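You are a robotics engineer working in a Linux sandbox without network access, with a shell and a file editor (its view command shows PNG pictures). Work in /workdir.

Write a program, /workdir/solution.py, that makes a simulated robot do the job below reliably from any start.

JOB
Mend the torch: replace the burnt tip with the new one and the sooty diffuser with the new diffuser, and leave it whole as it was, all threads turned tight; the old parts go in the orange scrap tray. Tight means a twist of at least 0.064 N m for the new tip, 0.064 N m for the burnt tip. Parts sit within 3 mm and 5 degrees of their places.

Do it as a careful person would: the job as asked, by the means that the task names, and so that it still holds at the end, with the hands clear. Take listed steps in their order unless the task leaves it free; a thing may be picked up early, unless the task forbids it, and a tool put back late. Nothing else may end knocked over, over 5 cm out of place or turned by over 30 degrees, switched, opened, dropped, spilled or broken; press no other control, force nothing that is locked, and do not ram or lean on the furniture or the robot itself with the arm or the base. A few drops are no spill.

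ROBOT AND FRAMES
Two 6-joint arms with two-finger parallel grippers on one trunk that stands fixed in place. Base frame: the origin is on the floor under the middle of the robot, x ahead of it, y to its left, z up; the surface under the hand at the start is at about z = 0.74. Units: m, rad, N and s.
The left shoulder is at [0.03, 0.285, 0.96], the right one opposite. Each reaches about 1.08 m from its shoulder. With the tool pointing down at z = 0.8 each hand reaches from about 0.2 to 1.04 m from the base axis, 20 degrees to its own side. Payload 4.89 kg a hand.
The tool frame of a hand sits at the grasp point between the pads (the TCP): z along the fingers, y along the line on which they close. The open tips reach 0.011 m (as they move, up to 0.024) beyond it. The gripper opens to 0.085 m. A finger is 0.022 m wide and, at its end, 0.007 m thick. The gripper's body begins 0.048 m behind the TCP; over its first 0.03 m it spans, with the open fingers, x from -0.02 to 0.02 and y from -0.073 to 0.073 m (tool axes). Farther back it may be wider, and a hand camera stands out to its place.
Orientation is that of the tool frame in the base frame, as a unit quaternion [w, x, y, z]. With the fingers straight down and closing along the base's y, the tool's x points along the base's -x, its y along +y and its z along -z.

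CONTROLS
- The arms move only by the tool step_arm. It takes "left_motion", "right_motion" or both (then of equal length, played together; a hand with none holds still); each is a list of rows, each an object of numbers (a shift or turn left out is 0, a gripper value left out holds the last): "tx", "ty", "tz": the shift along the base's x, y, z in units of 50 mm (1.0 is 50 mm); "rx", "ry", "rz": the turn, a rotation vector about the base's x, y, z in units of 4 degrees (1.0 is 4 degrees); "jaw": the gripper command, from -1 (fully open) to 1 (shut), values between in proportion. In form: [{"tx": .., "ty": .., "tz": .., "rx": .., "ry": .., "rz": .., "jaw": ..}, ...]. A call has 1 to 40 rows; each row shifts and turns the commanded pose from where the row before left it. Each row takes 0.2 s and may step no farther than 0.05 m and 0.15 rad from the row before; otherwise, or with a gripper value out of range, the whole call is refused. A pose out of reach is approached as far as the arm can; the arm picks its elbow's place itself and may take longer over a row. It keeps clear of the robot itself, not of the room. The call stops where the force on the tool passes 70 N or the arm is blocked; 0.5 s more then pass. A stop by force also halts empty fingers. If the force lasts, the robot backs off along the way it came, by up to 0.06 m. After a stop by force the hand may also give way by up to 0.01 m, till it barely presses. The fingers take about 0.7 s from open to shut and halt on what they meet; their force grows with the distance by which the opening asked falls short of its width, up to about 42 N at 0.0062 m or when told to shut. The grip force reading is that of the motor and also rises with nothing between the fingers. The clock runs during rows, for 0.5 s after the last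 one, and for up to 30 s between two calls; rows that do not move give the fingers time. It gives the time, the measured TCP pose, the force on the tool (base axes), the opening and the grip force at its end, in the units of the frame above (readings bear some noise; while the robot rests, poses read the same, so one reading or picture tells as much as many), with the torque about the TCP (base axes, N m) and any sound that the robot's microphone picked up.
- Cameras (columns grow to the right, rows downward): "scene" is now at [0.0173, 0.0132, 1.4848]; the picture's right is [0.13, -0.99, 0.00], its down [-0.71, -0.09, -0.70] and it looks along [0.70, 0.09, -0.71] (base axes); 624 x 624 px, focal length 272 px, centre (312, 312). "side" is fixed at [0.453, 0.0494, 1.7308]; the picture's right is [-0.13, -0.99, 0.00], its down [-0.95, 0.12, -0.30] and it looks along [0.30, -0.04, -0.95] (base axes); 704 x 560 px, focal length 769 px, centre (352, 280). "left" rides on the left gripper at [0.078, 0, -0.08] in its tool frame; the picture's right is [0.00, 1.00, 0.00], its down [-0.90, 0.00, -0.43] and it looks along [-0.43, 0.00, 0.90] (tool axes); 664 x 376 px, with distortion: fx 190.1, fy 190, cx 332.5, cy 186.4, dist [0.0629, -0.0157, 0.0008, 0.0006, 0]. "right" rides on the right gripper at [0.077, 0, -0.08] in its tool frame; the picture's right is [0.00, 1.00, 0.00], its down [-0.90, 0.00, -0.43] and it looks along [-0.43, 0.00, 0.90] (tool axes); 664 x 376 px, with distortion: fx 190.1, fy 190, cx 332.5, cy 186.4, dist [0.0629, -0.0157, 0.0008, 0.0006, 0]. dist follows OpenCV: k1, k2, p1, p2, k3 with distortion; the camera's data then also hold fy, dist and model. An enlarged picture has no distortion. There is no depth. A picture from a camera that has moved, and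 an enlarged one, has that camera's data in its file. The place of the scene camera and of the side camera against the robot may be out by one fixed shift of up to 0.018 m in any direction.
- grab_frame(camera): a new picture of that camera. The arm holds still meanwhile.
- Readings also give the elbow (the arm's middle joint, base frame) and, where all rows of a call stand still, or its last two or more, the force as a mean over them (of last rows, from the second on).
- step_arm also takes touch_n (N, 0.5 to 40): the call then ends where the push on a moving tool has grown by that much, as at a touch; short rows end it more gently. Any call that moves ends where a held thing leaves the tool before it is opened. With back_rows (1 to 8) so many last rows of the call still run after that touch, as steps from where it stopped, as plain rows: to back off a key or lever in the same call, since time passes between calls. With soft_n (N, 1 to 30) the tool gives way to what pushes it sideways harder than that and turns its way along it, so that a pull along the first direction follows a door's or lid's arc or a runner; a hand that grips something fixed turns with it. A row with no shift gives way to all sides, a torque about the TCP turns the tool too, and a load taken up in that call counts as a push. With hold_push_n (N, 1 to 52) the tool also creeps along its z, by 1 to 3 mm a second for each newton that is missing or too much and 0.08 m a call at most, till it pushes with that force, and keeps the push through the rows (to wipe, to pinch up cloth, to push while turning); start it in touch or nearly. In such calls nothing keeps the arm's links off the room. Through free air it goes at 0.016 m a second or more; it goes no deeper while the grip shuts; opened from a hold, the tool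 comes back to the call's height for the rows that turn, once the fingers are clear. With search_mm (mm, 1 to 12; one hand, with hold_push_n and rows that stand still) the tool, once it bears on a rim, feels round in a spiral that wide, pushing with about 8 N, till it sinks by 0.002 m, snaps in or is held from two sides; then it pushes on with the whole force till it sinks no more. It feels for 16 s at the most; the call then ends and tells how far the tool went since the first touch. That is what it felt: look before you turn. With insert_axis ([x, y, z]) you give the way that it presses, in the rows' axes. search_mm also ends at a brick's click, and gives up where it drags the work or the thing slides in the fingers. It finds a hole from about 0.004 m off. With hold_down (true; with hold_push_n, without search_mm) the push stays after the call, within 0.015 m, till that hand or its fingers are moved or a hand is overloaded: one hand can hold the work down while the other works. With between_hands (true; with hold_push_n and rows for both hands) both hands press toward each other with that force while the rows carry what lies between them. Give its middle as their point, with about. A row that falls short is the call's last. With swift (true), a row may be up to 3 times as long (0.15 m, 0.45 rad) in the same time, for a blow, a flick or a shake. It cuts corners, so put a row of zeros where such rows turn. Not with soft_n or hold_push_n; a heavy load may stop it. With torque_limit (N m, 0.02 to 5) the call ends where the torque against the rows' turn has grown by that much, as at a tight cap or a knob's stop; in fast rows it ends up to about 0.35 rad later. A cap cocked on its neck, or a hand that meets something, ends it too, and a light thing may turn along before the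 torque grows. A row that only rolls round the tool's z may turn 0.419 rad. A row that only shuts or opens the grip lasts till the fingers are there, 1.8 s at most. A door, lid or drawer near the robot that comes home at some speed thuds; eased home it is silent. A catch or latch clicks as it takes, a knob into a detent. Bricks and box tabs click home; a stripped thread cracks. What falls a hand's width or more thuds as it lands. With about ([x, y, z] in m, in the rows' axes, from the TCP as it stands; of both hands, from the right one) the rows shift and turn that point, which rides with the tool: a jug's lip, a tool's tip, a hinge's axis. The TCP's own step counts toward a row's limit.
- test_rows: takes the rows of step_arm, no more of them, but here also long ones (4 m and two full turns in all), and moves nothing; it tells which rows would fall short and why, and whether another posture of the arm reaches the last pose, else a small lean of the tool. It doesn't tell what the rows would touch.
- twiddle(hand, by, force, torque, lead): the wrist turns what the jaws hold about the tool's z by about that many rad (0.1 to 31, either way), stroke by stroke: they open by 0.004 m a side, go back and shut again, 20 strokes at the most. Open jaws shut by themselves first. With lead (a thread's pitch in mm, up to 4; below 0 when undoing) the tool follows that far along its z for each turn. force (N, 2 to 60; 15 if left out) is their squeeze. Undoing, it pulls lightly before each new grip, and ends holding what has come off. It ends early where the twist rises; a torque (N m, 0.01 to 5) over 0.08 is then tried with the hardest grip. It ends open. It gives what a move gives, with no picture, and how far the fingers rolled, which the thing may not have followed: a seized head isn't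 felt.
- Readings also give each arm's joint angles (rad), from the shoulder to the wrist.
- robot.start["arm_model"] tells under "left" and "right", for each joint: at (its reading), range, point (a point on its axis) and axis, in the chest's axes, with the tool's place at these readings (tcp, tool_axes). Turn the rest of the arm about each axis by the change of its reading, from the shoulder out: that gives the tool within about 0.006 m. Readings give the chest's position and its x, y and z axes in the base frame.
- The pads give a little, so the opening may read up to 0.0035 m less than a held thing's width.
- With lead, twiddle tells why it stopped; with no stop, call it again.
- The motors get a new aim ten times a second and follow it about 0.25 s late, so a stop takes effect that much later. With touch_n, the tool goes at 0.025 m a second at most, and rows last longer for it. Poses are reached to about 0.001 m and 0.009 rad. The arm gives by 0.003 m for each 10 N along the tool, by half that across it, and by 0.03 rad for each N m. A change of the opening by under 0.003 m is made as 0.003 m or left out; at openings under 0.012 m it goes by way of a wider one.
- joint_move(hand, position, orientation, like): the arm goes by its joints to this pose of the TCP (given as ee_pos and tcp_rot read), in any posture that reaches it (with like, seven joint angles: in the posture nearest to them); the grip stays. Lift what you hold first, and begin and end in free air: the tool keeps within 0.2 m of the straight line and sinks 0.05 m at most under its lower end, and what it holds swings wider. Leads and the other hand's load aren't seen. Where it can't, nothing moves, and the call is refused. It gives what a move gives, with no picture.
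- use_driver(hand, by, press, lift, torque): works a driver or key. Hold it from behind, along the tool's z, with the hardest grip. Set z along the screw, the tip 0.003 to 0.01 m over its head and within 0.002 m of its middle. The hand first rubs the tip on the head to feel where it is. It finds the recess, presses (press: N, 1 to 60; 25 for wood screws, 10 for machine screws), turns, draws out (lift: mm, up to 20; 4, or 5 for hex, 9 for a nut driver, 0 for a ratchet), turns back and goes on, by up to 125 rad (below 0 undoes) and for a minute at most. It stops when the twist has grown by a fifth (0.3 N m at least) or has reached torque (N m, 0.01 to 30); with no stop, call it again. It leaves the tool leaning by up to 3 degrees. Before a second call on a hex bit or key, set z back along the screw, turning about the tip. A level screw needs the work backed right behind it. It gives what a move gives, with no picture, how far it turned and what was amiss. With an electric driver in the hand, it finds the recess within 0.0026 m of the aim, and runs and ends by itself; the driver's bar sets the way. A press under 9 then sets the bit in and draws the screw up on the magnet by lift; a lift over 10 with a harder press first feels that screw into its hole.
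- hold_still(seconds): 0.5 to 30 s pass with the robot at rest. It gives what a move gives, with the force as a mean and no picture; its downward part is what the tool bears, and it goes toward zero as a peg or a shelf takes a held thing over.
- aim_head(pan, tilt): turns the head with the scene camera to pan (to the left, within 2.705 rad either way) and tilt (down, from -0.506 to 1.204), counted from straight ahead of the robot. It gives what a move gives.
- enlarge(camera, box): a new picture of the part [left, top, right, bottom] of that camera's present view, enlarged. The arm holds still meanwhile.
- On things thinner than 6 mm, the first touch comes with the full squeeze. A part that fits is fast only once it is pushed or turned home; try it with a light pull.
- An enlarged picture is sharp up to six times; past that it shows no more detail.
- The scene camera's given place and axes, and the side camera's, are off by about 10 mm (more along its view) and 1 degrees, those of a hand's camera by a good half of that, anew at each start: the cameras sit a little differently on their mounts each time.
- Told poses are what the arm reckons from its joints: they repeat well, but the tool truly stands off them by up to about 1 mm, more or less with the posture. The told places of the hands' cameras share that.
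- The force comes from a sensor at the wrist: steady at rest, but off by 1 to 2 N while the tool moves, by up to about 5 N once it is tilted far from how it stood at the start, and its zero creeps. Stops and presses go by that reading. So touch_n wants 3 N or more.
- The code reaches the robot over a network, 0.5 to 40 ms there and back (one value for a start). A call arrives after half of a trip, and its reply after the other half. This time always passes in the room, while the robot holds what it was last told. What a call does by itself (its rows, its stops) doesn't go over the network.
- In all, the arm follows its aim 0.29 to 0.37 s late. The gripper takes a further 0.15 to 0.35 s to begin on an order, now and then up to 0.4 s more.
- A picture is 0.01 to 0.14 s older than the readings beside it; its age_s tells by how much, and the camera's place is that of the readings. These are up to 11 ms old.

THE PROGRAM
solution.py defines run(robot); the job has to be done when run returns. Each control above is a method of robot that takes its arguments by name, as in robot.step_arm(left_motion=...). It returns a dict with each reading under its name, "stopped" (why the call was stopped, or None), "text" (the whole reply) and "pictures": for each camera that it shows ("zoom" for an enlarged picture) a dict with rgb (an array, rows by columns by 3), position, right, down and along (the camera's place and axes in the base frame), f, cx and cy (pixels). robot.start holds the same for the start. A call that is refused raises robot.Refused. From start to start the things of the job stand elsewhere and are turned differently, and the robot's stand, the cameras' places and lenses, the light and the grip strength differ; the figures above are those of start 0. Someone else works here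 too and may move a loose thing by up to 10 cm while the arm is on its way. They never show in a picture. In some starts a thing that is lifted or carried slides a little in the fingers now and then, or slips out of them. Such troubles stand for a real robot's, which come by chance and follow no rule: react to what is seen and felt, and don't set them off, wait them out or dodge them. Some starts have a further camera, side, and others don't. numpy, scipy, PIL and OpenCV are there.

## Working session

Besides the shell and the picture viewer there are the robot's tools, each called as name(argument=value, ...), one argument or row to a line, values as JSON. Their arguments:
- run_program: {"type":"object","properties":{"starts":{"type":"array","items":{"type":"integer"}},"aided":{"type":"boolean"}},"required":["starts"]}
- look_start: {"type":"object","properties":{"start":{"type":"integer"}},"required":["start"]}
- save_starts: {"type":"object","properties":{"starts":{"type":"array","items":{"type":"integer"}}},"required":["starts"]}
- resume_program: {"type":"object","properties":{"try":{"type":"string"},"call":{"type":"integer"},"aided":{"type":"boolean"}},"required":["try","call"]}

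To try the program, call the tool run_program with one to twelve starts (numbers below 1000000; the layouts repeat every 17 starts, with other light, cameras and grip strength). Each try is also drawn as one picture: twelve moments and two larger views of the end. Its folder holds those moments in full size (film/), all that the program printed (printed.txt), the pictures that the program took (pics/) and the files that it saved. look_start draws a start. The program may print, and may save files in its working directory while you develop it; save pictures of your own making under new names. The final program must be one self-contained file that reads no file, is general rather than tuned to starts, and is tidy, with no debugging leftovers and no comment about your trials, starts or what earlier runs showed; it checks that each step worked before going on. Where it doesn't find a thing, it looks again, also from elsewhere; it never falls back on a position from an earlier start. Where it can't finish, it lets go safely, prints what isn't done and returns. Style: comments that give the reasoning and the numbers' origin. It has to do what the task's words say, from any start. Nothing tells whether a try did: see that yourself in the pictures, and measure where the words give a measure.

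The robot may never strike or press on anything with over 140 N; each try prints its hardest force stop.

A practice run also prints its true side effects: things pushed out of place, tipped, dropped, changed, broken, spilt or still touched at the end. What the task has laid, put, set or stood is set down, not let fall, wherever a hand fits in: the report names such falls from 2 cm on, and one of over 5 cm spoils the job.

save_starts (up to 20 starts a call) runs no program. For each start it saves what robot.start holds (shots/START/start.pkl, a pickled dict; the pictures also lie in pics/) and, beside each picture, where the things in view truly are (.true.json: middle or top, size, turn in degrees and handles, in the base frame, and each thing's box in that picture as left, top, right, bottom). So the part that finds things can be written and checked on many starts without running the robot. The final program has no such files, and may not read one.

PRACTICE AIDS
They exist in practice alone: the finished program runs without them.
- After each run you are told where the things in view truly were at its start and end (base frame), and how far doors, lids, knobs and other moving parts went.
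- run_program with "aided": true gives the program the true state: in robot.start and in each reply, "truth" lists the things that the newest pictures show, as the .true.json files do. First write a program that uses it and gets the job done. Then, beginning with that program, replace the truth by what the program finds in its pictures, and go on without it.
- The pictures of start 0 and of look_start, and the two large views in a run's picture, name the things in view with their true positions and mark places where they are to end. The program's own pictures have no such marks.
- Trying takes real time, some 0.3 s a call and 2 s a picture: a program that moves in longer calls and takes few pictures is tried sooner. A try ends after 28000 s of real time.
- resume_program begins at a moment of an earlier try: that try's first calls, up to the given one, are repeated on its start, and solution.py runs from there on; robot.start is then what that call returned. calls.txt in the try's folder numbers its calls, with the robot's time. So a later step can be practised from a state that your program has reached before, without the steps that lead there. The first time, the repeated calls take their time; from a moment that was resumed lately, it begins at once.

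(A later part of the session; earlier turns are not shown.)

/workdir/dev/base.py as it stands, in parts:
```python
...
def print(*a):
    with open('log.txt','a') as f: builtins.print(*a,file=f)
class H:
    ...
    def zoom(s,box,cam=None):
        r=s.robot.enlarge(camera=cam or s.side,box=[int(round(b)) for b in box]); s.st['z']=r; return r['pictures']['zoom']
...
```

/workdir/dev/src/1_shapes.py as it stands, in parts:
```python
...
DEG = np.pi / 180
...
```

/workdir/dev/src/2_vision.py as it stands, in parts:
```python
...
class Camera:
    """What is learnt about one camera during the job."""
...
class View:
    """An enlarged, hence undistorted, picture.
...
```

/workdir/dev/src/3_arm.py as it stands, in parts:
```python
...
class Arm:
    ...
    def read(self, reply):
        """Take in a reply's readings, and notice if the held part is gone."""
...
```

run_program(
  starts=[0,8,16],
  aided=true,
)

```text
start 0: the program ran to its end; ended at 667 s after 253 calls; force stops 0; side effects: none; picture: runs/009_start0/film.png
truly, at the start (base frame, m): new diffuser middle [0.767, -0.212, 0.751], turned -21.0 degrees; new tip middle [0.734, -0.06, 0.758], turned 47.0 degrees; torch nozzle middle [0.784, 0.0, 0.861], turned -90.0 degrees; burnt tip middle [0.784, 0.0, 0.875], turned -90.0 degrees; orange scrap tray top [0.652, 0.236, 0.744], turned -69.0 degrees; orange scrap tray middle [0.652, 0.236, 0.755], turned -69.0 degrees
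truly, at the end (base frame, m): new diffuser middle [0.784, 0.0, 0.852], turned 5.0 degrees; new tip middle [0.784, 0.0, 0.875], turned 49.0 degrees; torch nozzle middle [0.784, 0.0, 0.861], turned -84.0 degrees; burnt tip middle [0.645, 0.252, 0.762], turned -73.0 degrees; sooty diffuser middle [0.66, 0.215, 0.755], turned -72.0 degrees; orange scrap tray top [0.652, 0.237, 0.744], turned -69.0 degrees
done
sim 667 s, cpu 7 s, calls 253
[ 360.4 #126] SETBACK the new diffuser does not go on
[ 371.4 #134] SETBACK the new diffuser does not go on
[ 383.3 #142] SETBACK the new diffuser does not go on
[ 396.1 #150] SETBACK the new diffuser does not go on
[ 597.7 #219] SETBACK the nozzle slipped out of the fingers

start 8: the program ran to its end; ended at 704 s after 244 calls; force stops 0; side effects: none; picture: runs/009_start8/film.png
truly, at the start (base frame, m): new diffuser middle [0.623, -0.231, 0.751], turned -22.0 degrees; new tip middle [0.691, -0.297, 0.746], turned -71.0 degrees; torch nozzle middle [0.684, -0.05, 0.861], turned -90.0 degrees; burnt tip middle [0.684, -0.05, 0.875], turned -90.0 degrees; orange scrap tray top [0.628, 0.165, 0.744], turned -52.0 degrees
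truly, at the end (base frame, m): new diffuser middle [0.684, -0.05, 0.852], turned -7.0 degrees; new tip middle [0.684, -0.05, 0.875], turned -14.0 degrees; torch nozzle middle [0.684, -0.05, 0.861], turned -88.0 degrees; burnt tip middle [0.616, 0.179, 0.762], turned -75.0 degrees; sooty diffuser middle [0.645, 0.153, 0.755], turned -74.0 degrees; orange scrap tray top [0.629, 0.165, 0.744], turned -52.0 degrees
done
sim 704 s, cpu 8 s, calls 244
[ 342.1 #109] SETBACK the tray is not in sight

start 16: the program ran to its end; ended at 691 s after 228 calls; force stops 0; side effects: none; picture: runs/009_start16/film.png
truly, at the start (base frame, m): new diffuser middle [0.528, -0.057, 0.751], turned 95.0 degrees; new tip middle [0.722, -0.035, 0.768], turned -128.0 degrees; torch nozzle middle [0.684, -0.05, 0.861], turned -90.0 degrees; burnt tip middle [0.684, -0.05, 0.875], turned -90.0 degrees; orange scrap tray top [0.611, 0.218, 0.744], turned -118.0 degrees; orange scrap tray middle [0.611, 0.218, 0.755], turned -118.0 degrees
truly, at the end (base frame, m): new diffuser middle [0.684, -0.05, 0.852], turned 92.0 degrees; new tip middle [0.722, -0.035, 0.768], turned -128.0 degrees; torch nozzle middle [0.505, -0.14, 0.776], turned -90.0 degrees; burnt tip middle [0.62, 0.233, 0.762], turned -71.0 degrees; sooty diffuser middle [0.6, 0.195, 0.755], turned -70.0 degrees; orange scrap tray top [0.611, 0.218, 0.744], turned -118.0 degrees
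not done: the new tip has moved
sim 691 s, cpu 11 s, calls 228
[ 454.9 #152] SETBACK the new tip has moved
[ 500.9 #167] SETBACK the new tip has moved
[ 546.3 #182] SETBACK the new tip has moved
[ 591.9 #197] SETBACK the new tip has moved
[ 637.6 #212] SETBACK the new tip has moved
[ 683.4 #227] SETBACK the new tip has moved
```

```bash
cd /workdir/runs; grep -v '   \. ' 009_start0/log.txt | cut -c1-230 | grep -v '] locate' | head -90
```

```text
[   0.0 #0] STEP survey
[  46.6 #19] FIT 1 cal nozzle [0.7827 0.0006 0.8579] axis [0. 0. 1.] score 0.61 sharp 0.90 moved [ 0.7 -5.8 -3.1] [0. 0. 0.] vs truth [-1.3  0.6 -3.1]
[  54.8 #23] FIT 2 cal2 nozzle [0.7827 0.0006 0.8607] axis [0. 0. 1.] score 0.61 sharp 0.91 moved [0. 0. 0.] [0. 0. 0.] vs truth [-1.3  0.6 -0.3]
[  54.8 #23] table 0.7397 mount [-3.0477  2.2995 -5.9848] [-0.4291  0.3445 -0.2094]
[  58.4 #26] FIT 3 plate plate [0.7827 0.0006 0.7397] axis [0. 0. 1.] score 0.82 sharp 1.00 moved [0. 0. 0.] [0.  0.  3.9]
[  58.4 #26] SURVEY {'torch': (array([0.7827, 0.0006, 0.7397]), 89), 'plate': (array([0.7827, 0.0006, 0.7397]), 89), 'nozzle': (array([0.7827, 0.0006, 0.8607]), 89), 'leaflet': (array([0.8759, 0.1102, 0.74  ]), -6), 'burnt tip': (
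[  58.4 #26] FIND new tip None
[  60.4 #28] sightings [array([0.6061, 0.2143, 0.752 ]), array([ 0.7334, -0.0596,  0.752 ])]
[  72.2 #34] FIT 4 locate new tip [ 0.7324 -0.059   0.7578] axis [ 0. -0. -1.] score 0.89 sharp 1.00 moved [-1.  -0.5  0.4] [0. 0. 0.] vs truth [-1.6  1.  -0.2]
[  72.2 #34] FIND new diffuser None
[  74.4 #36] sightings [array([ 0.7652, -0.2151,  0.747 ]), array([0.862 , 0.1082, 0.747 ]), array([0.6086, 0.2767, 0.747 ]), array([ 0.8903, -0.0872,  0.747 ])]
[  82.6 #40] FIT 5 locate new diffuser [ 0.7653 -0.2117  0.7507] axis [0. 0. 1.] score 0.88 sharp 1.00 moved [ 0.1  3.4 -0. ] [0. 0. 0.] vs truth [-1.7  0.3 -0.3]
[  82.6 #40] STEP remove_nozzle
[  82.6 #40] FIND nozzle [0.7827 0.0006 0.8607]
[  85.7 #42] FIT 6 ontorch nozzle [0.7828 0.0006 0.8605] axis [ 0.005 -0.002  1.   ] score 0.88 sharp 0.98 moved [ 0.  -0.1 -0.2] [ 0.3 -0.1  0. ] vs truth [-1.2  0.6 -0.5]
[ 101.5 #49] PUT nozzle [ 0.6053 -0.0674  0.7866] [20.9587  0.092 ]
[ 115.0 #55] STEP discard burnt tip
[ 115.0 #55] FIND burnt tip [0.7827 0.0006 0.8742]
[ 119.0 #58] FIT 7 ontorch burnt tip [0.7827 0.0006 0.8728] axis [0.029 0.011 1.   ] score 0.75 sharp 0.97 moved [ 0.1  0.  -1.4] [1.7 0.6 0. ] vs truth [-1.3  0.6 -2.2]
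[ 258.4 #67] TRAY [0.6521 0.233  0.7397] 110
[ 258.4 #67] PUT burnt tip [0.6452 0.2518 0.7792] [40.2828  0.7804]
[ 274.9 #76] TRAY [0.6522 0.2332 0.7397] 111
[ 274.9 #76] FIND burnt tip [0.6448 0.2517 0.7622]
[ 282.5 #80] FIT 8 locate burnt tip [0.6437 0.2525 0.7621] axis [0. 0. 1.] score 0.84 sharp 1.00 moved [-1.1  0.7 -0.1] [0. 0. 0.] vs truth [-1.3  0.5  0.1]
[ 282.5 #80] STEP discard sooty diffuser
[ 282.5 #80] FIND sooty diffuser [0.7827 0.0006 0.8517]
[ 286.0 #82] FIT 9 ontorch sooty diffuser [0.7825 0.0008 0.8521] axis [-0.002  0.003  1.   ] score 0.77 sharp 0.99 moved [0.2 0.2 0.4] [-0.1  0.2  0. ] vs truth [-1.5  0.8  0.1]
[ 302.3 #92] TRAY [0.6521 0.2328 0.7397] 110
[ 302.3 #92] PUT sooty diffuser [0.6588 0.2139 0.7744] [37.7799  0.0918]
[ 318.4 #101] TRAY [0.6522 0.2329 0.7397] 110
[ 318.4 #101] FIND sooty diffuser [0.6592 0.2146 0.7551]
[ 325.9 #105] FIT 10 locate sooty diffuser [0.6585 0.2153 0.7545] axis [0. 0. 1.] score 0.45 sharp 0.93 moved [-0.7  0.8 -0.2] [0. 0. 0.] vs truth [-1.5  0.3 -0.5]
[ 325.9 #105] STEP fit_diffuser
[ 325.9 #105] FIND new diffuser [ 0.7653 -0.2117  0.7507]
[ 335.0 #109] FIT 11 locate new diffuser [ 0.7651 -0.2117  0.7508] axis [0. 0. 1.] score 0.91 sharp 1.00 moved [-0.2  0.   0.1] [0. 0. 0.] vs truth [-1.9  0.3 -0.2]
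[ 335.0 #109] HOME? new diffuser [ -17.6479 -212.2684 -101.    ]
[ 335.0 #109] GRASP new diffuser [ 0.7651 -0.2117  0.7699] [5.9355 0.    ] 0.019600000000000003 0.02
[ 342.4 #115] FIT 12 hover new diffuser [ 0.7649 -0.2116  0.7508] axis [0. 0. 1.] score 0.88 sharp 1.00 moved [-0.2  0.1  0.1] [0. 0. 0.] vs truth [-2.1  0.4 -0.2]
[ 346.4 #118] FIT 13 inhand new diffuser [ 0.7653 -0.2112  0.7498] axis [-0.006 -0.002  1.   ] score 0.47 sharp 0.97 moved [ 0.2  0.5 -0.9] [ 0.1 -0.3  0. ] vs truth [-0.7  0.8 -1.2]
[ 346.4 #118] INHAND new diffuser exp [-0.5519  0.     19.0017] [-0.0022  0.0039 -1.    ] seen [-0.8406  0.4947 19.9314] [ 0.0036  0.0027 -1.    ] foot diff [-0.3524  0.5082  0.9297]
[ 351.6 #121] FIT 14 inhand new diffuser [0.7815 0.0017 0.8874] axis [-0.011  0.004  1.   ] score 0.24 sharp 0.91 moved [-0.5  0.6  0.4] [-0.2 -0.8  0. ] vs truth [-1.5  0.7  0.4]
[ 351.6 #121] INHAND new diffuser exp [-0.5519  0.     19.0017] [-0.0022  0.0039 -1.    ] seen [-0.1147  0.6818 18.5847] [ 0.0109  0.0084 -0.9999] foot diff [ 0.2928  0.6318 -0.4179]
[ 360.4 #126] INSERT new diffuser raised 13.197253957874633
[ 360.4 #126] SETBACK the new diffuser does not go on
[ 363.1 #127] STEP fit_diffuser
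[ 364.5 #129] FIT 15 inhand new diffuser [0.7816 0.0018 0.8879] axis [-0.012  0.004  1.   ] score 0.24 sharp 0.90 moved [-0.4  0.9  0.6] [-0.2 -0.8  0. ] vs truth [-2.4  0.8 -0.1]
[ 364.5 #129] INHAND new diffuser exp [-0.5519  0.     19.0017] [-0.0022  0.0039 -1.    ] seen [-0.2133  0.9185 18.418 ] [ 0.0117  0.0081 -0.9999] foot diff [ 0.1853  0.8727 -0.5847]
[ 371.4 #134] INSERT new diffuser raised 24.197253957874644
[ 371.4 #134] SETBACK the new diffuser does not go on
[ 373.9 #135] STEP fit_diffuser
[ 375.3 #137] FIT 16 inhand new diffuser [0.7815 0.0015 0.8877] axis [-0.011  0.003  1.   ] score 0.24 sharp 0.89 moved [-0.6  0.8  0.5] [-0.1 -0.8  0. ] vs truth [-1.5  0.5 -0.3]
[ 375.3 #137] INHAND new diffuser exp [-0.5519  0.     19.0017] [-0.0022  0.0039 -1.    ] seen [-0.0505  0.9028 18.4909] [ 0.0115  0.0075 -0.9999] foot diff [ 0.3507  0.8629 -0.5117]
[ 383.3 #142] INSERT new diffuser raised 15.397253957874613
[ 383.3 #142] SETBACK the new diffuser does not go on
[ 386.0 #143] STEP fit_diffuser
[ 387.4 #145] FIT 17 inhand new diffuser [0.7814 0.0012 0.8904] axis [-0.003  0.003  1.   ] score 0.20 sharp 0.91 moved [-0.3  0.8  2.5] [ 0.  -0.4  0. ] vs truth [-1.6  0.2  0.4]
[ 387.4 #145] INHAND new diffuser exp [-0.5519  0.     19.0017] [-0.0022  0.0039 -1.    ] seen [-0.3648  0.788  16.4788] [ 0.0039  0.0045 -1.    ] foot diff [ 0.1202  0.7814 -2.523 ]
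[ 396.1 #150] INSERT new diffuser raised 11.897253957874664
[ 396.1 #150] SETBACK the new diffuser does not go on
[ 398.9 #151] STEP fit_diffuser
[ 400.4 #153] FIT 18 inhand new diffuser [0.7818 0.0015 0.8907] axis [-0.004  0.003  1.   ] score 0.20 sharp 0.91 moved [-0.3  1.   2.3] [ 0.  -0.4  0. ] vs truth [-2.2  0.5 -0.3]
[ 400.4 #153] INHAND new diffuser exp [-0.5519  0.     19.0017] [-0.0022  0.0039 -1.    ] seen [-0.3281  1.0033 16.6627] [ 0.0045  0.0043 -1.    ] foot diff [ 0.1504  0.999  -2.3391]
[ 411.2 #158] INSERT new diffuser raised -2.1027460421253474
[ 414.0 #160] FIND new diffuser [0.783  0.0001 0.8496]
[ 416.9 #163] FIT 19 ontorch new diffuser [0.7825 0.0008 0.8526] axis [0.007 0.007 1.   ] score 0.92 sharp 1.00 moved [0.2 0.2 0.9] [0.4 0.4 0. ] vs truth [-1.5  0.8  0.6]
[ 416.9 #163] HOME? new diffuser [-0.1908  0.1766  0.9448]
[ 416.9 #163] STEP fit_tip
[ 416.9 #163] FIND new tip [ 0.7324 -0.059   0.7582]
[ 423.2 #167] FIT 20 locate new tip [ 0.7322 -0.0591  0.758 ] axis [0. 0. 1.] score 0.92 sharp 1.00 moved [-0.2 -0.  -0.2] [0. 0. 0.] vs truth [-1.8  0.9 -0. ]
[ 423.2 #167] HOME? new tip [ -50.5065  -59.6717 -116.    ]
[ 423.2 #167] GRASP new tip [ 0.7322 -0.0591  0.7751] [18.0968  0.    ] 0.012 0.02
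[ 431.6 #173] FIT 21 hover new tip [ 0.7325 -0.0592  0.7581] axis [0. 0. 1.] score 0.92 sharp 1.00 moved [ 0.2 -0.1 -0.1] [0. 0. 0.] vs truth [-1.5  0.8  0.1]
[ 436.3 #176] FIT 22 inhand new tip [ 0.7324 -0.0577  0.7571] axis [-0.007  0.011  1.   ] score 0.80 sharp 1.00 moved [ 0.2  1.3 -1.1] [-0.6 -0.4  0. ] vs truth [-0.6  0.3 -1.9]
[ 436.3 #176] INHAND new tip exp [ 0.6514 -0.     16.5996] [-0.0003  0.002  -1.    ] seen [ 0.0354  1.1163 17.6868] [ 0.0033  0.0147 -0.9999] foot diff [-0.6822  0.8806  1.0851]
[ 440.9 #179] FIT 23 inhand new tip [0.7824 0.0019 0.8935] axis [-0.013  0.011  1.   ] score 0.77 sharp 0.98 moved [ 0.1  1.5 -0.9] [-0.5 -0.6  0. ] vs truth [-0.6  0.9 -1.5]
[ 440.9 #179] INHAND new tip exp [ 0.6514 -0.     16.5996] [-0.0003  0.002  -1.    ] seen [ 0.1298  1.3568 17.4988] [ 0.0069  0.0131 -0.9999] foot diff [-0.6553  1.1508  0.8973]
[ 444.5 #181] INSERT new tip raised 5.399447968301607
[ 568.8 #200] PROOF 0.03 [0.1  0.09 0.1  0.05 0.06 0.09 0.09 0.04 0.1  0.05 0.08 0.11 0.11]
[ 571.8 #202] FIND new tip [0.7827 0.0006 0.8742]
[ 574.9 #205] FIT 24 ontorch new tip [0.7827 0.0006 0.8731] axis [0.022 0.009 1.   ] score 0.93 sharp 0.99 moved [ 0.   0.1 -1.1] [1.3 0.6 0. ] vs truth [-1.3  0.6 -1.9]
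[ 574.9 #205] HOME? new tip [-0.0546  0.0297 -1.0907]
[ 574.9 #205] STEP fit_nozzle
[ 574.9 #205] FIND nozzle [ 0.6053 -0.0671  0.7764]
[ 582.4 #209] FIT 25 locate nozzle [ 0.605  -0.0662  0.7755] axis [0. 0. 1.] score 0.83 sharp 0.99 moved [-0.3  1.  -0.2] [0. 0. 0.] vs truth [-1.   0.8 -0.5]
[ 582.4 #209] HOME? nozzle [-177.7245  -66.7309  -85.    ]
[ 582.4 #209] GRASP nozzle [ 0.605  -0.0662  0.7855] [21.0718  0.    ] 0.0274 0.02
[ 589.0 #215] FIT 26 hover nozzle [ 0.6051 -0.0661  0.7754] axis [0. 0. 1.] score 0.82 sharp 0.98 moved [ 0.1  0.1 -0.3] [0. 0. 0.] vs truth [-0.9  0.9 -0.6]
[ 595.6 #218] FIT 27 inhand nozzle [ 0.6044 -0.064   0.7754] axis [0.    0.006 1.   ] score 0.63 sharp 0.99 moved [-0.2  1.2 -0.3] [-0.3  0.   0. ] vs truth [-0.6  1.  -0.6]
[ 595.6 #218] INHAND nozzle exp [-0.3569 -0.     11.397 ] [ 0.0016  0.0023 -1.    ] seen [-0.6085  1.1838 11.7432] [-0.0007  0.0076 -1.    ] foot diff [-0.1684  0.9952  0.3454]
[ 597.7 #219] SETBACK the nozzle slipped out of the fingers
```

```bash
cd /workdir/runs; awk -F'[#\\]]' '($2>=122 && $2<=127)||($2>=156&&$2<=160)||($2>=180&&$2<=200)||($2>=214&&$2<=222)' 009_start0/log.txt | grep '   \. ' | cut -c1-220
```

```text
[ 352.9 #122]    . r [0.7816 0.0006 0.898 ] yaw 21 tilt -0.1 err [-0.6  0.2 -0.7] 0.1 w 19.2 F [-0.2 -0.2 -0.1] Tz 0.03 q7 0.00 
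[ 354.1 #123]    . r [0.7828 0.0007 0.899 ] yaw 21 tilt -0.1 err [ 0.   0.4 -0.3] 0.1 w 19.2 F [-0.  -0.1 -0.1] Tz 0.01 q7 0.00 
[ 355.3 #124]    . r [0.7816 0.0007 0.8982] yaw 21 tilt -0.1 err [-0.7  0.6 -0.8] 0.1 w 19.2 F [ 0.2  0.1 -0.4] Tz 0.02 q7 0.00 
[ 356.6 #125]    . r [0.7825 0.0008 0.8992] yaw 21 tilt -0.1 err [-0.4  0.9 -0.2] 0.1 w 19.2 F [-0.3  0.4 -0.4] Tz 0.02 q7 0.00 
[ 360.4 #126]    . r [0.7824 0.     0.8839] yaw 21 tilt -0.1 err [-0.5  0.1 16. ] 0.1 w 19.2 F [-0.6 -0.6  0.8] Tz 0.02 q7 0.00 stopped in row 17 (right hand): TOUCH
[ 363.1 #127]    . r [ 0.7823 -0.0003  0.9597] yaw 21 tilt -0.1 err [-0.6 -0.2  0. ] 0.1 w 19.2 F [ 0.  -0.  -0.4] Tz -0.01 q7 0.00 
[ 404.1 #156]    . r [0.7819 0.0007 0.8987] yaw 21 tilt -0.1 err [-0.9  0.8 -0.1] 0.1 w 18.9 F [-0.1 -0.2 -0.4] Tz 0.02 q7 0.00 
[ 405.4 #157]    . r [ 0.7828 -0.0003  0.8986] yaw 21 tilt -0.1 err [-0.3 -0.  -0.2] 0.1 w 18.9 F [-0.   0.1 -0.8] Tz 0.02 q7 0.00 
[ 411.2 #158]    . r [ 0.7825 -0.0001  0.8686] yaw 21 tilt -0.1 err [-0.6  0.2  0.7] 0.1 w 18.9 F [-0.1  0.3  1.3] Tz 0.02 q7 0.00 
[ 412.4 #159]    . r [ 0.7827 -0.0002  0.8675] yaw 21 tilt -0.1 err [-0.4  0.1 -0.4] 0.1 w 28.8 F [-0.   0.5  0.8] Tz 0.04 q7 0.00 
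[ 414.0 #160]    . r [ 0.7829 -0.0003  0.8956] yaw 21 tilt -0.1 err [-0.2 -0.  -0.3] 0.1 w 28.8 F [ 0.2  0.  -0.6] Tz 0.01 q7 0.00 
[ 442.2 #180]    . r [0.7832 0.0009 0.9034] yaw 21 tilt 0.1 err [-0.1  0.1 -0.4] 0.2 w 12.0 F [ 0.2  0.1 -0.2] Tz 0.02 q7 0.00 
[ 444.5 #181]    . r [ 0.7836 -0.      0.8962] yaw 21 tilt 0.1 err [ 0.3 -0.8  8. ] 0.2 w 12.0 F [ 0.2 -0.6  0.3] Tz 0.02 q7 0.00 stopped in row 9 (right hand): TOUCH
[ 507.1 #182]    . r [ 0.7837 -0.0001  0.8932] yaw -129 tilt 1.1 err [ 0.4 -0.9 -3. ] 150.3 w 18.3 F [-0.2  0.4 -0.2] Tz 0.02 q7 2.62 fingers rolled: 18.326 | strokes: 7
[ 551.0 #183]    . r [0.7843 0.0004 0.8923] yaw 21 tilt -0.6 err [ 0.6  0.5 -0.9] 150.3 w 18.3 F [ 0.2  0.5 -0.4] Tz 0.02 q7 0.00 fingers rolled: 6.702 | strokes: 5 | stopped: the twist at the wrist rose to the torque as
[ 552.4 #184]    . r [0.7843 0.0005 0.8923] yaw 21 tilt -0.6 err [0.  0.1 0. ] 0.0 w 12.0 F [ 0.2  0.5 -0.3] Tz 0.03 q7 0.00 
[ 553.4 #185]    . r [0.7843 0.0005 0.8923] yaw 21 tilt -0.6 err [0.  0.1 0. ] 0.0 w 12.0 F [ 0.2  0.6 -0.2] Tz 0.03 q7 0.00 
[ 554.4 #186]    . r [0.7843 0.0005 0.8923] yaw 21 tilt -0.6 err [0.  0.1 0. ] 0.0 w 12.0 F [ 0.3  0.6 -0.2] Tz 0.03 q7 0.00 
[ 555.5 #187]    . r [0.7843 0.0005 0.8923] yaw 21 tilt -0.6 err [0.  0.1 0. ] 0.0 w 12.0 F [ 0.2  0.6 -0.2] Tz 0.03 q7 0.00 
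[ 556.5 #188]    . r [0.7843 0.0005 0.8923] yaw 20 tilt -0.5 err [0.  0.1 0. ] 0.4 w 12.0 F [ 0.   0.6 -0.5] Tz 0.13 q7 0.01 
[ 557.5 #189]    . r [0.7843 0.0005 0.8923] yaw 19 tilt -0.5 err [0.  0.1 0. ] 0.5 w 12.0 F [ 0.   0.2 -0.2] Tz 0.12 q7 0.03 
[ 558.5 #190]    . r [0.7843 0.0005 0.8923] yaw 18 tilt -0.5 err [0.  0.1 0. ] 0.4 w 12.0 F [ 0.3  0.4 -0.2] Tz 0.13 q7 0.05 
[ 559.5 #191]    . r [0.7843 0.0005 0.8923] yaw 17 tilt -0.5 err [0.  0.1 0. ] 0.5 w 12.0 F [ 0.1  0.7 -0.1] Tz 0.08 q7 0.07 
[ 560.6 #192]    . r [0.7844 0.0005 0.8923] yaw 16 tilt -0.6 err [0.1 0.1 0. ] 0.5 w 12.0 F [ 0.1 -0.2  0.1] Tz 0.09 q7 0.08 
[ 561.6 #193]    . r [0.7844 0.0005 0.8923] yaw 15 tilt -0.4 err [0.1 0.1 0. ] 0.4 w 12.0 F [-0.4  0.5 -0.3] Tz 0.12 q7 0.10 
[ 562.6 #194]    . r [0.7844 0.0005 0.8923] yaw 14 tilt -0.6 err [0.1 0.1 0. ] 0.5 w 12.0 F [ 0.1  0.7 -0.4] Tz 0.12 q7 0.12 
[ 563.6 #195]    . r [0.7844 0.0004 0.8923] yaw 14 tilt -0.5 err [0.1 0.  0. ] 0.6 w 12.0 F [-0.1 -0.1  0.2] Tz 0.07 q7 0.13 
[ 564.7 #196]    . r [0.7844 0.0004 0.8923] yaw 12 tilt -0.7 err [0.1 0.  0. ] 0.4 w 12.0 F [ 0.2  0.8 -0.4] Tz 0.13 q7 0.15 
[ 565.7 #197]    . r [0.7844 0.0004 0.8923] yaw 11 tilt -0.6 err [0.1 0.  0. ] 0.5 w 12.0 F [-0.2  0.  -0.2] Tz 0.08 q7 0.17 
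[ 566.7 #198]    . r [0.7844 0.0004 0.8923] yaw 11 tilt -0.6 err [0.1 0.  0. ] 0.6 w 12.0 F [-0.1  0.6 -0.2] Tz 0.11 q7 0.18 
[ 567.7 #199]    . r [0.7844 0.0004 0.8923] yaw 10 tilt -0.6 err [0.1 0.  0. ] 0.7 w 12.0 F [ 0.1  0.7 -0.6] Tz 0.14 q7 0.20 
[ 568.8 #200]    . r [0.7844 0.0004 0.8923] yaw 8 tilt -0.6 err [0.1 0.  0. ] 0.5 w 12.0 F [ 0.   0.3 -0.6] Tz 0.14 q7 0.22 
[ 589.0 #214]    . r [ 0.6043 -0.065   0.8701] yaw 21 tilt -0.1 err [ 0.1  0.5 -0.3] 0.2 w 47.1 F [ 0.4  0.4 -0.4] Tz 0.0 q7 0.00 
[ 594.1 #216]    . r [ 0.6042 -0.0652  0.787 ] yaw 21 tilt -0.1 err [0.  0.3 0.6] 0.2 w 47.1 F [-0.6  0.3 -0.2] Tz 0.02 q7 0.00 
[ 595.6 #217]    . r [ 0.6043 -0.0653  0.7871] yaw 21 tilt -0.1 err [0.1 0.2 0.7] 0.4 w 26.4 F [0.1 0.2 0. ] Tz 0.03 q7 -0.01 
[ 597.7 #219]    . r [ 0.6042 -0.0656  0.8655] yaw 21 tilt 0.0 err [ 0.  -0.1 -4.9] 0.4 w 0.0 F [ 0.2  0.3 -0.9] Tz 0.02 q7 -0.01 stopped in row 8 (right hand): the held thing left the tool; the commanded pose is now the
[ 598.9 #220]    . r [ 0.6042 -0.0656  0.8657] yaw 21 tilt 0.0 err [0.  0.  0.2] 0.0 w 9.9 F [ 0.1  0.5 -0.8] Tz 0.02 q7 -0.01 
[ 601.9 #221]    . r [ 0.604  -0.0658  0.9601] yaw 21 tilt 0.0 err [-0.2 -0.2  0.4] 0.1 w 9.9 F [-0.2  0.5 -0.9] Tz 0.02 q7 -0.01 
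[ 603.2 #222]    . r [ 0.604  -0.0658  0.96  ] yaw 21 tilt 0.0 err [-0.5 -0.4  0.3] 0.3 w 9.9 F [-0.1  0.6 -1. ] Tz 0.01 q7 -0.01 
```

```bash
cd /workdir/runs; grep -v '   \. ' 009_start16/log.txt | cut -c1-200 | grep -v '] locate' | sed -n '1,14p;26,50p'; echo; grep -v '   \. ' 009_start8/log.txt | cut -c1-200 | grep -v '] locate' | sed -n '26,75p'; ls 009_start16/*.jpg | head -30 | xargs -n1 basename | tr '\n' ' '
```

```text
[   0.0 #0] STEP survey
[  47.1 #19] FIT 1 cal nozzle [ 0.685  -0.0502  0.8643] axis [0. 0. 1.] score 0.68 sharp 0.94 moved [-7.3  6.6  3.3] [0. 0. 0.] vs truth [ 1.  -0.2  3.3]
[  56.7 #23] FIT 2 cal2 nozzle [ 0.685  -0.0502  0.8609] axis [0. 0. 1.] score 0.68 sharp 0.94 moved [-0.  0.  0.] [0. 0. 0.] vs truth [ 1.  -0.2 -0.1]
[  56.7 #23] table 0.7399 mount [-5.2555 -5.5502  6.6806] [ 0.0243 -0.0938  0.008 ]
[  60.6 #26] FIT 3 plate plate [ 0.685  -0.0502  0.7399] axis [0. 0. 1.] score 0.84 sharp 0.95 moved [0. 0. 0.] [ 0.   0.  -5.7]
[  60.6 #26] SURVEY {'torch': (array([ 0.685 , -0.0502,  0.7399]), 89), 'plate': (array([ 0.685 , -0.0502,  0.7399]), 89), 'nozzle': (array([ 0.685 , -0.0502,  0.8609]), 89), 'leaflet': (array([ 0.795
[  60.6 #26] FIND new tip None
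[  62.5 #28] sightings []
[  67.0 #30] sightings [array([ 0.7194, -0.015 ,  0.7522])]
[  82.2 #35] FIT 4 locate new tip [ 0.7233 -0.035   0.7679] axis [0. 0. 1.] score 0.91 sharp 0.99 moved [  3.9 -20.    4.5] [0. 0. 0.] vs truth [ 1.3 -0.  -0.1]
[  82.2 #35] FIND new diffuser None
[  90.6 #37] sightings [array([0.7738, 0.0804, 0.7472]), array([ 0.5241, -0.0558,  0.7472]), array([0.6359, 0.3188, 0.7472]), array([0.5866, 0.3087, 0.7472])]
[ 107.0 #45] FIT 5 locate new diffuser [ 0.5291 -0.0576  0.7504] axis [0. 0. 1.] score 0.81 sharp 1.00 moved [ 5.  -1.8 -0.5] [0. 0. 0.] vs truth [ 1.1 -0.6 -0.6]
[ 107.0 #45] STEP remove_nozzle
[ 312.0 #85] STEP discard sooty diffuser
[ 312.0 #85] FIND sooty diffuser [ 0.685  -0.0502  0.8519]
[ 315.5 #87] FIT 9 ontorch sooty diffuser [ 0.6848 -0.0502  0.8519] axis [-0.012 -0.003  1.   ] score 0.74 sharp 0.86 moved [0.  0.1 0. ] [-0.7 -0.2  0. ] vs truth [ 0.8 -0.2 -0.1]
[ 329.9 #95] TRAY [0.6095 0.214  0.7399] 62
[ 329.9 #95] PUT sooty diffuser [0.6003 0.1965 0.7744] [39.3675  0.1128]
[ 346.6 #104] TRAY [0.614  0.2121 0.7399] 62
[ 346.6 #104] FIND sooty diffuser [0.6051 0.194  0.7549]
[ 354.2 #108] FIT 10 locate sooty diffuser [0.6014 0.1953 0.7542] axis [0. 0. 1.] score 0.45 sharp 0.92 moved [-3.7  1.3 -0.7] [0. 0. 0.] vs truth [ 1.4  0.3 -0.8]
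[ 356.5 #110] sightings [array([ 0.7458, -0.0552,  0.7472]), array([0.6048, 0.1969, 0.7472]), array([0.6072, 0.2192, 0.7472])]
[ 375.2 #116] FIT 11 locate sooty diffuser [0.6014 0.1953 0.7544] axis [0. 0. 1.] score 0.46 sharp 0.92 moved [-3.4 -1.6 -0.5] [0. 0. 0.] vs truth [ 1.4  0.3 -0.6]
[ 375.2 #116] STEP fit_diffuser
[ 375.2 #116] FIND new diffuser [ 0.5291 -0.0576  0.7509]
[ 383.6 #120] FIT 12 locate new diffuser [ 0.5289 -0.0576  0.7509] axis [0. 0. 1.] score 0.79 sharp 1.00 moved [-0.2 -0.  -0. ] [0. 0. 0.] vs truth [ 0.9 -0.6 -0.1]
[ 383.6 #120] HOME? new diffuser [-156.0551   -7.3556 -101.    ]
[ 383.6 #120] GRASP new diffuser [ 0.5289 -0.0576  0.7701] [24.6451  0.    ] 0.019600000000000003 0.02
[ 391.5 #126] FIT 13 hover new diffuser [ 0.5288 -0.058   0.7509] axis [0. 0. 1.] score 0.76 sharp 1.00 moved [-0.1 -0.4 -0. ] [0. 0. 0.] vs truth [ 0.8 -1.  -0.1]
[ 395.8 #129] FIT 14 inhand new diffuser [ 0.5293 -0.0586  0.7507] axis [-0.011 -0.009  1.   ] score 0.49 sharp 0.89 moved [ 0.3 -0.7 -0.2] [ 0.5 -0.6  0. ] vs truth [ 1.3 -0.6 -0.3]
[ 395.8 #129] INHAND new diffuser exp [ 0.3036  0.     18.5999] [-0.0024  0.0015 -1.    ] seen [ 0.3643 -0.7475 18.8121] [ 0.0109 -0.0023 -0.9999] foot diff [-0.0854 -0.7052  0.2116]
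[ 400.7 #132] FIT 15 inhand new diffuser [ 0.6851 -0.0515  0.8867] axis [-0.01  -0.007  1.   ] score 0.53 sharp 0.90 moved [ 0.1 -0.4 -0.5] [ 0.6 -0.5  0. ] vs truth [ 1.1 -0.5 -0.3]
[ 400.7 #132] INHAND new diffuser exp [ 0.3036  0.     18.5999] [-0.0024  0.0015 -1.    ] seen [ 0.3452 -0.4113 19.1323] [ 0.0101 -0.0036 -0.9999] foot diff [-0.0954 -0.3547  0.5318]
[ 409.2 #135] INSERT new diffuser raised 0.19958933165031834
[ 412.2 #137] FIND new diffuser [ 0.6849 -0.0496  0.8521]
[ 415.4 #140] FIT 16 ontorch new diffuser [ 0.685  -0.0504  0.8518] axis [0.025 0.015 1.   ] score 0.93 sharp 0.87 moved [-0.2  0.  -0.1] [1.4 0.9 0. ] vs truth [ 1.  -0.4 -0.2]
[ 415.4 #140] HOME? new diffuser [-0.0204 -0.1692 -0.1174]
[ 415.4 #140] STEP fit_tip

[ 287.3 #81] FIND sooty diffuser [ 0.6833 -0.0498  0.8522]
[ 290.7 #83] FIT 9 ontorch sooty diffuser [ 0.6832 -0.0499  0.8522] axis [0.004 0.001 1.   ] score 0.75 sharp 0.97 moved [-0.   0.1 -0. ] [0.2 0.1 0. ] vs truth [-0.8  0.1  0.2]
[ 342.1 #109] SETBACK the tray is not in sight
[ 343.5 #110] STEP discard sooty diffuser
[ 360.3 #116] TRAY [0.6314 0.1689 0.7402] 128
[ 360.3 #116] PUT sooty diffuser [0.6436 0.1531 0.7742] [35.059   0.2455]
[ 391.9 #129] TRAY [0.6314 0.1689 0.7402] 128
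[ 391.9 #129] FIND sooty diffuser [0.6446 0.1532 0.7549]
[ 398.4 #133] FIT 10 locate sooty diffuser [0.6445 0.1536 0.7543] axis [0. 0. 1.] score 0.46 sharp 0.96 moved [-0.1  0.4 -0.9] [0. 0. 0.] vs truth [-0.5  0.6 -0.7]
[ 398.4 #133] STEP fit_diffuser
[ 398.4 #133] FIND new diffuser [ 0.6222 -0.2303  0.7512]
[ 407.5 #137] FIT 11 locate new diffuser [ 0.6226 -0.2302  0.7507] axis [0. 0. 1.] score 0.87 sharp 1.00 moved [ 0.3  0.1 -0.5] [0. 0. 0.] vs truth [-0.4  0.8 -0.3]
[ 407.5 #137] HOME? new diffuser [ -60.7319 -180.3922 -101.    ]
[ 407.5 #137] GRASP new diffuser [ 0.6226 -0.2302  0.7704] [5.5974 0.    ] 0.019600000000000003 0.02
[ 413.8 #142] FIT 12 hover new diffuser [ 0.6218 -0.2304  0.7512] axis [0. 0. 1.] score 0.88 sharp 1.00 moved [-0.7 -0.2  0. ] [0. 0. 0.] vs truth [-1.2  0.6  0.2]
[ 417.8 #145] FIT 13 inhand new diffuser [ 0.6225 -0.2298  0.7505] axis [-0.007 -0.003  1.   ] score 0.50 sharp 0.94 moved [-0.   0.3 -0.7] [ 0.2 -0.4  0. ] vs truth [-0.5  0.2 -0.5]
[ 417.8 #145] INHAND new diffuser exp [ 0.1888 -0.     19.6994] [-0.0021  0.0019 -1.    ] seen [ 0.2083  0.3173 20.3564] [ 0.0055 -0.0004 -1.    ] foot diff [-0.0644  0.3423  0.6569]
[ 422.9 #148] FIT 14 inhand new diffuser [ 0.6833 -0.0495  0.8879] axis [-0.008 -0.006  1.   ] score 0.31 sharp 0.90 moved [-0.3  0.5 -0.1] [ 0.1 -0.8  0. ] vs truth [-0.7  0.5 -0.1]
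[ 422.9 #148] INHAND new diffuser exp [ 0.1888 -0.     19.6994] [-0.0021  0.0019 -1.    ] seen [ 0.4787  0.5267 19.8025] [ 0.0113  0.001  -0.9999] foot diff [0.143  0.5368 0.1024]
[ 433.9 #153] INSERT new diffuser raised 0.0010696631171924764
[ 436.8 #155] FIND new diffuser [ 0.6833 -0.0495  0.8522]
[ 439.7 #158] FIT 15 ontorch new diffuser [ 0.683  -0.0494  0.8526] axis [0.011 0.01  1.   ] score 0.93 sharp 0.99 moved [0.4 0.3 0.4] [0.7 0.6 0. ] vs truth [-1.   0.6  0.6]
[ 439.7 #158] HOME? new diffuser [-0.3028  0.4367  0.4099]
[ 439.7 #158] STEP fit_tip
[ 439.7 #158] FIND new tip [ 0.6904 -0.2966  0.7462]
[ 448.3 #162] FIT 16 locate new tip [ 0.6903 -0.2967  0.7452] axis [-0.942 -0.334 -0.016] score 0.95 sharp 1.00 moved [1.  0.  0.2] [-4.5  0.9  0. ] vs truth [-0.7  0.3 -0.8]
[ 448.3 #162] HOME? new tip [   6.9626 -246.8532 -128.4266]
[ 448.3 #162] GRASP new tip [ 0.6836 -0.2991  0.7679] [19.5101 30.    ] 0.012 0.02
[ 456.3 #167] FIT 17 hover new tip [ 0.69   -0.2964  0.7463] axis [-0.942 -0.334 -0.016] score 0.96 sharp 1.00 moved [-0.  -0.4  0.2] [0. 0. 0.] vs truth [-1.   0.6  0.3]
[ 459.9 #170] FIT 18 inhand new tip [ 0.6895 -0.2962  0.7463] axis [-0.947 -0.32  -0.005] score 0.87 sharp 1.00 moved [-0.  -0.6  0.6] [ 0.8 -0.7  0. ] vs truth [-0.5 -0.2  0.3]
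[ 459.9 #170] INHAND new tip exp [ 4.6155 -0.     21.4135] [ 0.8721 -0.0033 -0.4894] seen [ 5.0971  0.5624 21.1278] [ 0.8663  0.0112 -0.4993] foot diff [ 0.5876  0.2949 -0.1016]
[ 465.4 #173] PUT new tip [ 0.4376 -0.0956  0.7652] [ 68.289  -60.6991]
[ 480.7 #179] FIND new tip [ 0.4313 -0.1153  0.7591]
[ 493.1 #184] FIT 19 locate new tip [ 0.4304 -0.1157  0.7584] axis [0. 0. 1.] score 0.92 sharp 1.00 moved [-0.9 -0.4 -0.3] [0. 0. 0.] vs truth [-0.6  0.3  0.4]
[ 493.1 #184] GRASP new tip [ 0.4304 -0.1157  0.7756] [23.1742  0.    ] 0.012 0.02
[ 498.0 #188] FIT 20 hover new tip [ 0.4307 -0.1158  0.7584] axis [0. 0. 1.] score 0.92 sharp 1.00 moved [ 0.2 -0.1 -0.3] [0. 0. 0.] vs truth [-0.3  0.2  0.4]
[ 502.8 #191] FIT 21 inhand new tip [ 0.4306 -0.1155  0.7584] axis [-0.012 -0.002  1.   ] score 0.88 sharp 1.00 moved [ 0.1  0.3 -0.3] [ 0.1 -0.7  0. ] vs truth [-0.4  0.5 -0.6]
[ 502.8 #191] INHAND new tip exp [ 0.437   0.     16.1976] [-0.0059 -0.0012 -1.    ] seen [ 0.2379  0.2724 16.4929] [ 0.0058  0.0019 -1.    ] foot diff [-0.416   0.2144  0.2953]
[ 508.7 #194] FIT 22 inhand new tip [ 0.6849 -0.0494  0.8947] axis [-0.006  0.001  1.   ] score 0.85 sharp 1.00 moved [ 0.4  0.5 -0.6] [-0.1 -0.7  0. ] vs truth [-0.1  0.6 -0.3]
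[ 508.7 #194] INHAND new tip exp [ 0.437   0.     16.1976] [-0.0059 -0.0012 -1.    ] seen [-0.0738  0.2799 16.8307] [ 0.0051  0.0055 -1.    ] foot diff [-0.7132  0.1568  0.6329]
[ 516.0 #199] INSERT new tip raised 5.8014700036747024
[ 635.6 #210] PROOF 0.02 [0.09 0.1  0.05 0.1  0.11]
[ 638.7 #212] FIND new tip [ 0.6833 -0.0498  0.8747]
[ 642.4 #215] FIT 23 ontorch new tip [ 0.6833 -0.0498  0.8748] axis [0.008 0.007 1.   ] score 0.92 sharp 0.91 moved [0.1 0.  0.1] [0.5 0.4 0. ] vs truth [-0.7  0.2 -0.2]
[ 642.4 #215] HOME? new tip [-0.0162  0.0566  0.119 ]
[ 642.4 #215] STEP fit_nozzle
[ 642.4 #215] FIND nozzle [ 0.5042 -0.115   0.7772]
[ 650.1 #219] FIT 24 locate nozzle [ 0.5043 -0.1146  0.7763] axis [0. 0. 1.] score 0.81 sharp 0.96 moved [0.1 0.4 0.1] [0. 0. 0.] vs truth [-0.7  0.4  0.3]
[ 650.1 #219] HOME? nozzle [-178.9943  -64.7252  -85.    ]
[ 650.1 #219] GRASP nozzle [ 0.5043 -0.1146  0.786 ] [20.1221  0.    ] 0.0274 0.02
fit01_cal.jpg fit02_cal2.jpg fit03_plate.jpg fit04_locate.jpg fit05_locate.jpg fit06_ontorch.jpg fit07_ontorch.jpg fit08_locate.jpg fit09_ontorch.jpg fit10_locate.jpg fit11_locate.jpg fit12_locate.jpg fit13_hover.jpg fit14_inhand.jpg fit15_inhand.jpg fit16_ontorch.jpg fit17_locate.jpg fit18_hover.jpg fit19_locate.jpg fit20_hover.jpg fit21_locate.jpg fit22_hover.jpg fit23_locate.jpg fit24_hover.jpg fit25_locate.jpg fit26_hover.jpg fit27_locate.jpg fit28_hover.jpg 
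```

```bash
cd /workdir/runs; grep -v '   \. ' 009_start16/log.txt | cut -c1-200 | grep -v '] locate' | sed -n '51,57p'; cat > ../dev/stack.py <<'E'
import sys,cv2,numpy as np,os
# stack.py out cols files... : splits wide images to 664 tiles and lays them out
out=sys.argv[1]; cols=int(sys.argv[2]); t=[]
for f in sys.argv[3:]:
    im=cv2.imread(f)
    if im is None: print('missing',f); continue
    if im.shape[0]!=376: im=cv2.resize(im,(376,376)); im=np.pad(im,((0,0),(0,288),(0,0)))
    for x in range(0,im.shape[1]-300,664):
        a=im[:,x:x+664].copy(); a=np.pad(a,((0,0),(0,664-a.shape[1]),(0,0))); cv2.putText(a,f[-32:-4],(3,14),0,0.5,(0,255,255),1); t.append(a)
t+=[t[0]*0]*(-len(t)%cols)
im=np.vstack([np.hstack(t[i:i+cols]) for i in range(0,len(t),cols)])
if cols>2: im=cv2.resize(im,None,fx=1600/im.shape[1],fy=1600/im.shape[1],interpolation=cv2.INTER_AREA)
cv2.imwrite(out,im)
E
python3 ../dev/stack.py /tmp/a.png 3 009_start16/fit{18_hover,10_locate}.jpg 009_start8/pics/09{3,5}_zoom.png 009_start0/fit{03_plate,07_ontorch,14_inhand,23_inhand,27_inhand,22_inhand,09_ontorch}.jpg
```

```text
[ 415.4 #140] FIND new tip [ 0.7233 -0.035   0.7684]
[ 439.2 #145] FIT 17 locate new tip [ 0.7231 -0.0349  0.7681] axis [0. 0. 1.] score 0.93 sharp 0.98 moved [-0.2  0.1  4.7] [0. 0. 0.] vs truth [1.1 0.1 0.1]
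[ 439.2 #145] HOME? new tip [  38.0821   15.3332 -106.    ]
[ 439.2 #145] GRASP new tip [ 0.7231 -0.0349  0.7853] [5.0949 0.    ] 0.012 0.007
[ 454.9 #152] FIT 18 hover new tip [ 0.7232 -0.0349  0.7685] axis [0. 0. 1.] score 0.20 sharp 0.43 moved [0.1 0.  0.1] [0. 0. 0.] vs truth [1.2 0.1 0.5]
[ 454.9 #152] SETBACK the new tip has moved
[ 460.2 #154] STEP fit_tip
missing 009_start8/pics/093_zoom.png
missing 009_start8/pics/095_zoom.png[ WARN:0@0.019] global loadsave.cpp:275 findDecoder imread_('009_start8/pics/093_zoom.png'): can't open/read file: check file path/integrity
[ WARN:0@0.019] global loadsave.cpp:275 findDecoder imread_('009_start8/pics/095_zoom.png'): can't open/read file: check file path/integrity
```

View /tmp/a.png

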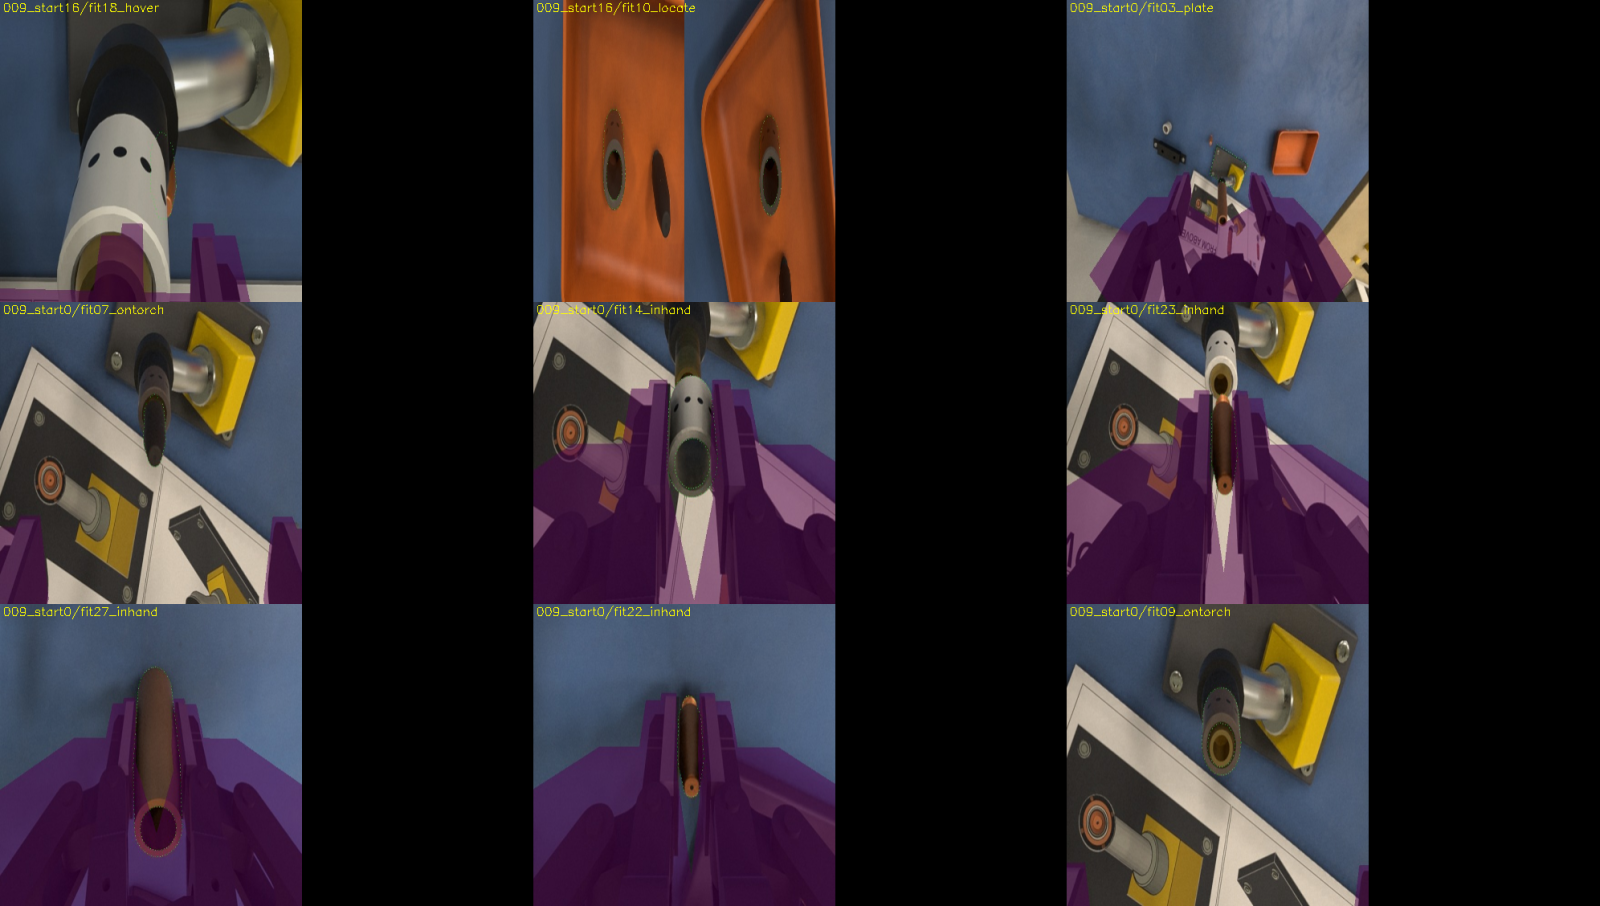

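```bash
cd /workdir/runs; sed -i 's/    if im.shape\[0\]!=376: .*/    im=cv2.resize(im,(im.shape[1] if im.shape[0]<400 else 376,376))/' ../dev/stack.py; ls 009_start8/pics | grep png | tr '\n' ' '; sed -n 88,100p 009_start8/calls.txt | cut -c1-150
cd ../dev; cat > lib.py <<'E'
import pickle,sys,time,json,glob,re,os
exec(''.join(open('/workdir/dev/src/'+f).read() for f in ('1_shapes.py','0_dev.py','2_vision.py','3_arm.py','4_bench.py')))
np.set_printoptions(precision=4,suppress=True,linewidth=200)
def log(*a): print(*a)
def load(path,cam=None):
    d=json.load(open(path[:-4]+'.json')); d=dict(d); d['rgb']=cv2.imread(path)[:,:,::-1]
    if cam is None:
        cam=Camera(); m=re.findall(r'mount \[(.*?)\] \[(.*?)\]',open(os.path.dirname(path)+'/../log.txt').read())
        if m: cam.mount=np.r_[np.array(m[0][0].split(),float)*1e-3,np.array(m[0][1].split(),float)*DEG]
        try: View(d,cam)
        except Setback: cam.table_colour=load(sorted(glob.glob(os.path.dirname(path)+'/*zoom.png'))[1]).camera.table_colour
    return View(d,cam)
E
cat ../runs/009_start8/pics/006_zoom.json
```

```text
000_left.png 000_right.png 000_scene.png 000_side.png 006_zoom.png 009_zoom.png 011_zoom.png 014_zoom.png 018_zoom.png 021_zoom.png 023_zoom.png 025_zoom.png 035_zoom.png 037_zoom.png 040_zoom.png 042_zoom.png 045_zoom.png 047_zoom.png 050_zoom.png 052_zoom.png 061_zoom.png 073_zoom.png 088_zoom.png 098_zoom.png 101_zoom.png 103_zoom.png 105_zoom.png 116_zoom.png 118_zoom.png 121_zoom.png 123_zoom.png 125_zoom.png 127_zoom.png 129_zoom.png 132_zoom.png 134_zoom.png 137_zoom.png 139_zoom.png 142_zoom.png 152_zoom.png 154_zoom.png 156_zoom.png 158_zoom.png 160_zoom.png 163_zoom.png 165_zoom.png 170_zoom.png 173_zoom.png 176_zoom.png 187_zoom.png 189_zoom.png 192_zoom.png 197_zoom.png 200_zoom.png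 203_zoom.png 213_zoom.png 215_zoom.png 220_zoom.png 223_zoom.png 226_zoom.png 249_zoom.png 251_zoom.png 253_zoom.png 259_zoom.png 263_zoom.png 266_zoom.png 279_zoom.png 88 298.5 s step_arm
89 299.8 s step_arm
90 301.0 s step_arm
91 304.3 s step_arm
92 307.0 s step_arm
93 307.0 s enlarge
94 311.0 s step_arm
95 311.0 s enlarge
96 318.7 s step_arm
97 318.8 s enlarge
98 323.3 s step_arm
99 323.3 s enlarge
100 327.7 s step_arm
{"position": [0.0176, -0.0, 1.4841], "right": [-0.0003, -1.0, 0.0], "down": [-0.7175, 0.0002, -0.6966], "along": [0.6966, -0.0002, -0.7175], "f": 396.6, "cx": 312.0, "cy": 312.0, "age_s": 0.039}
```

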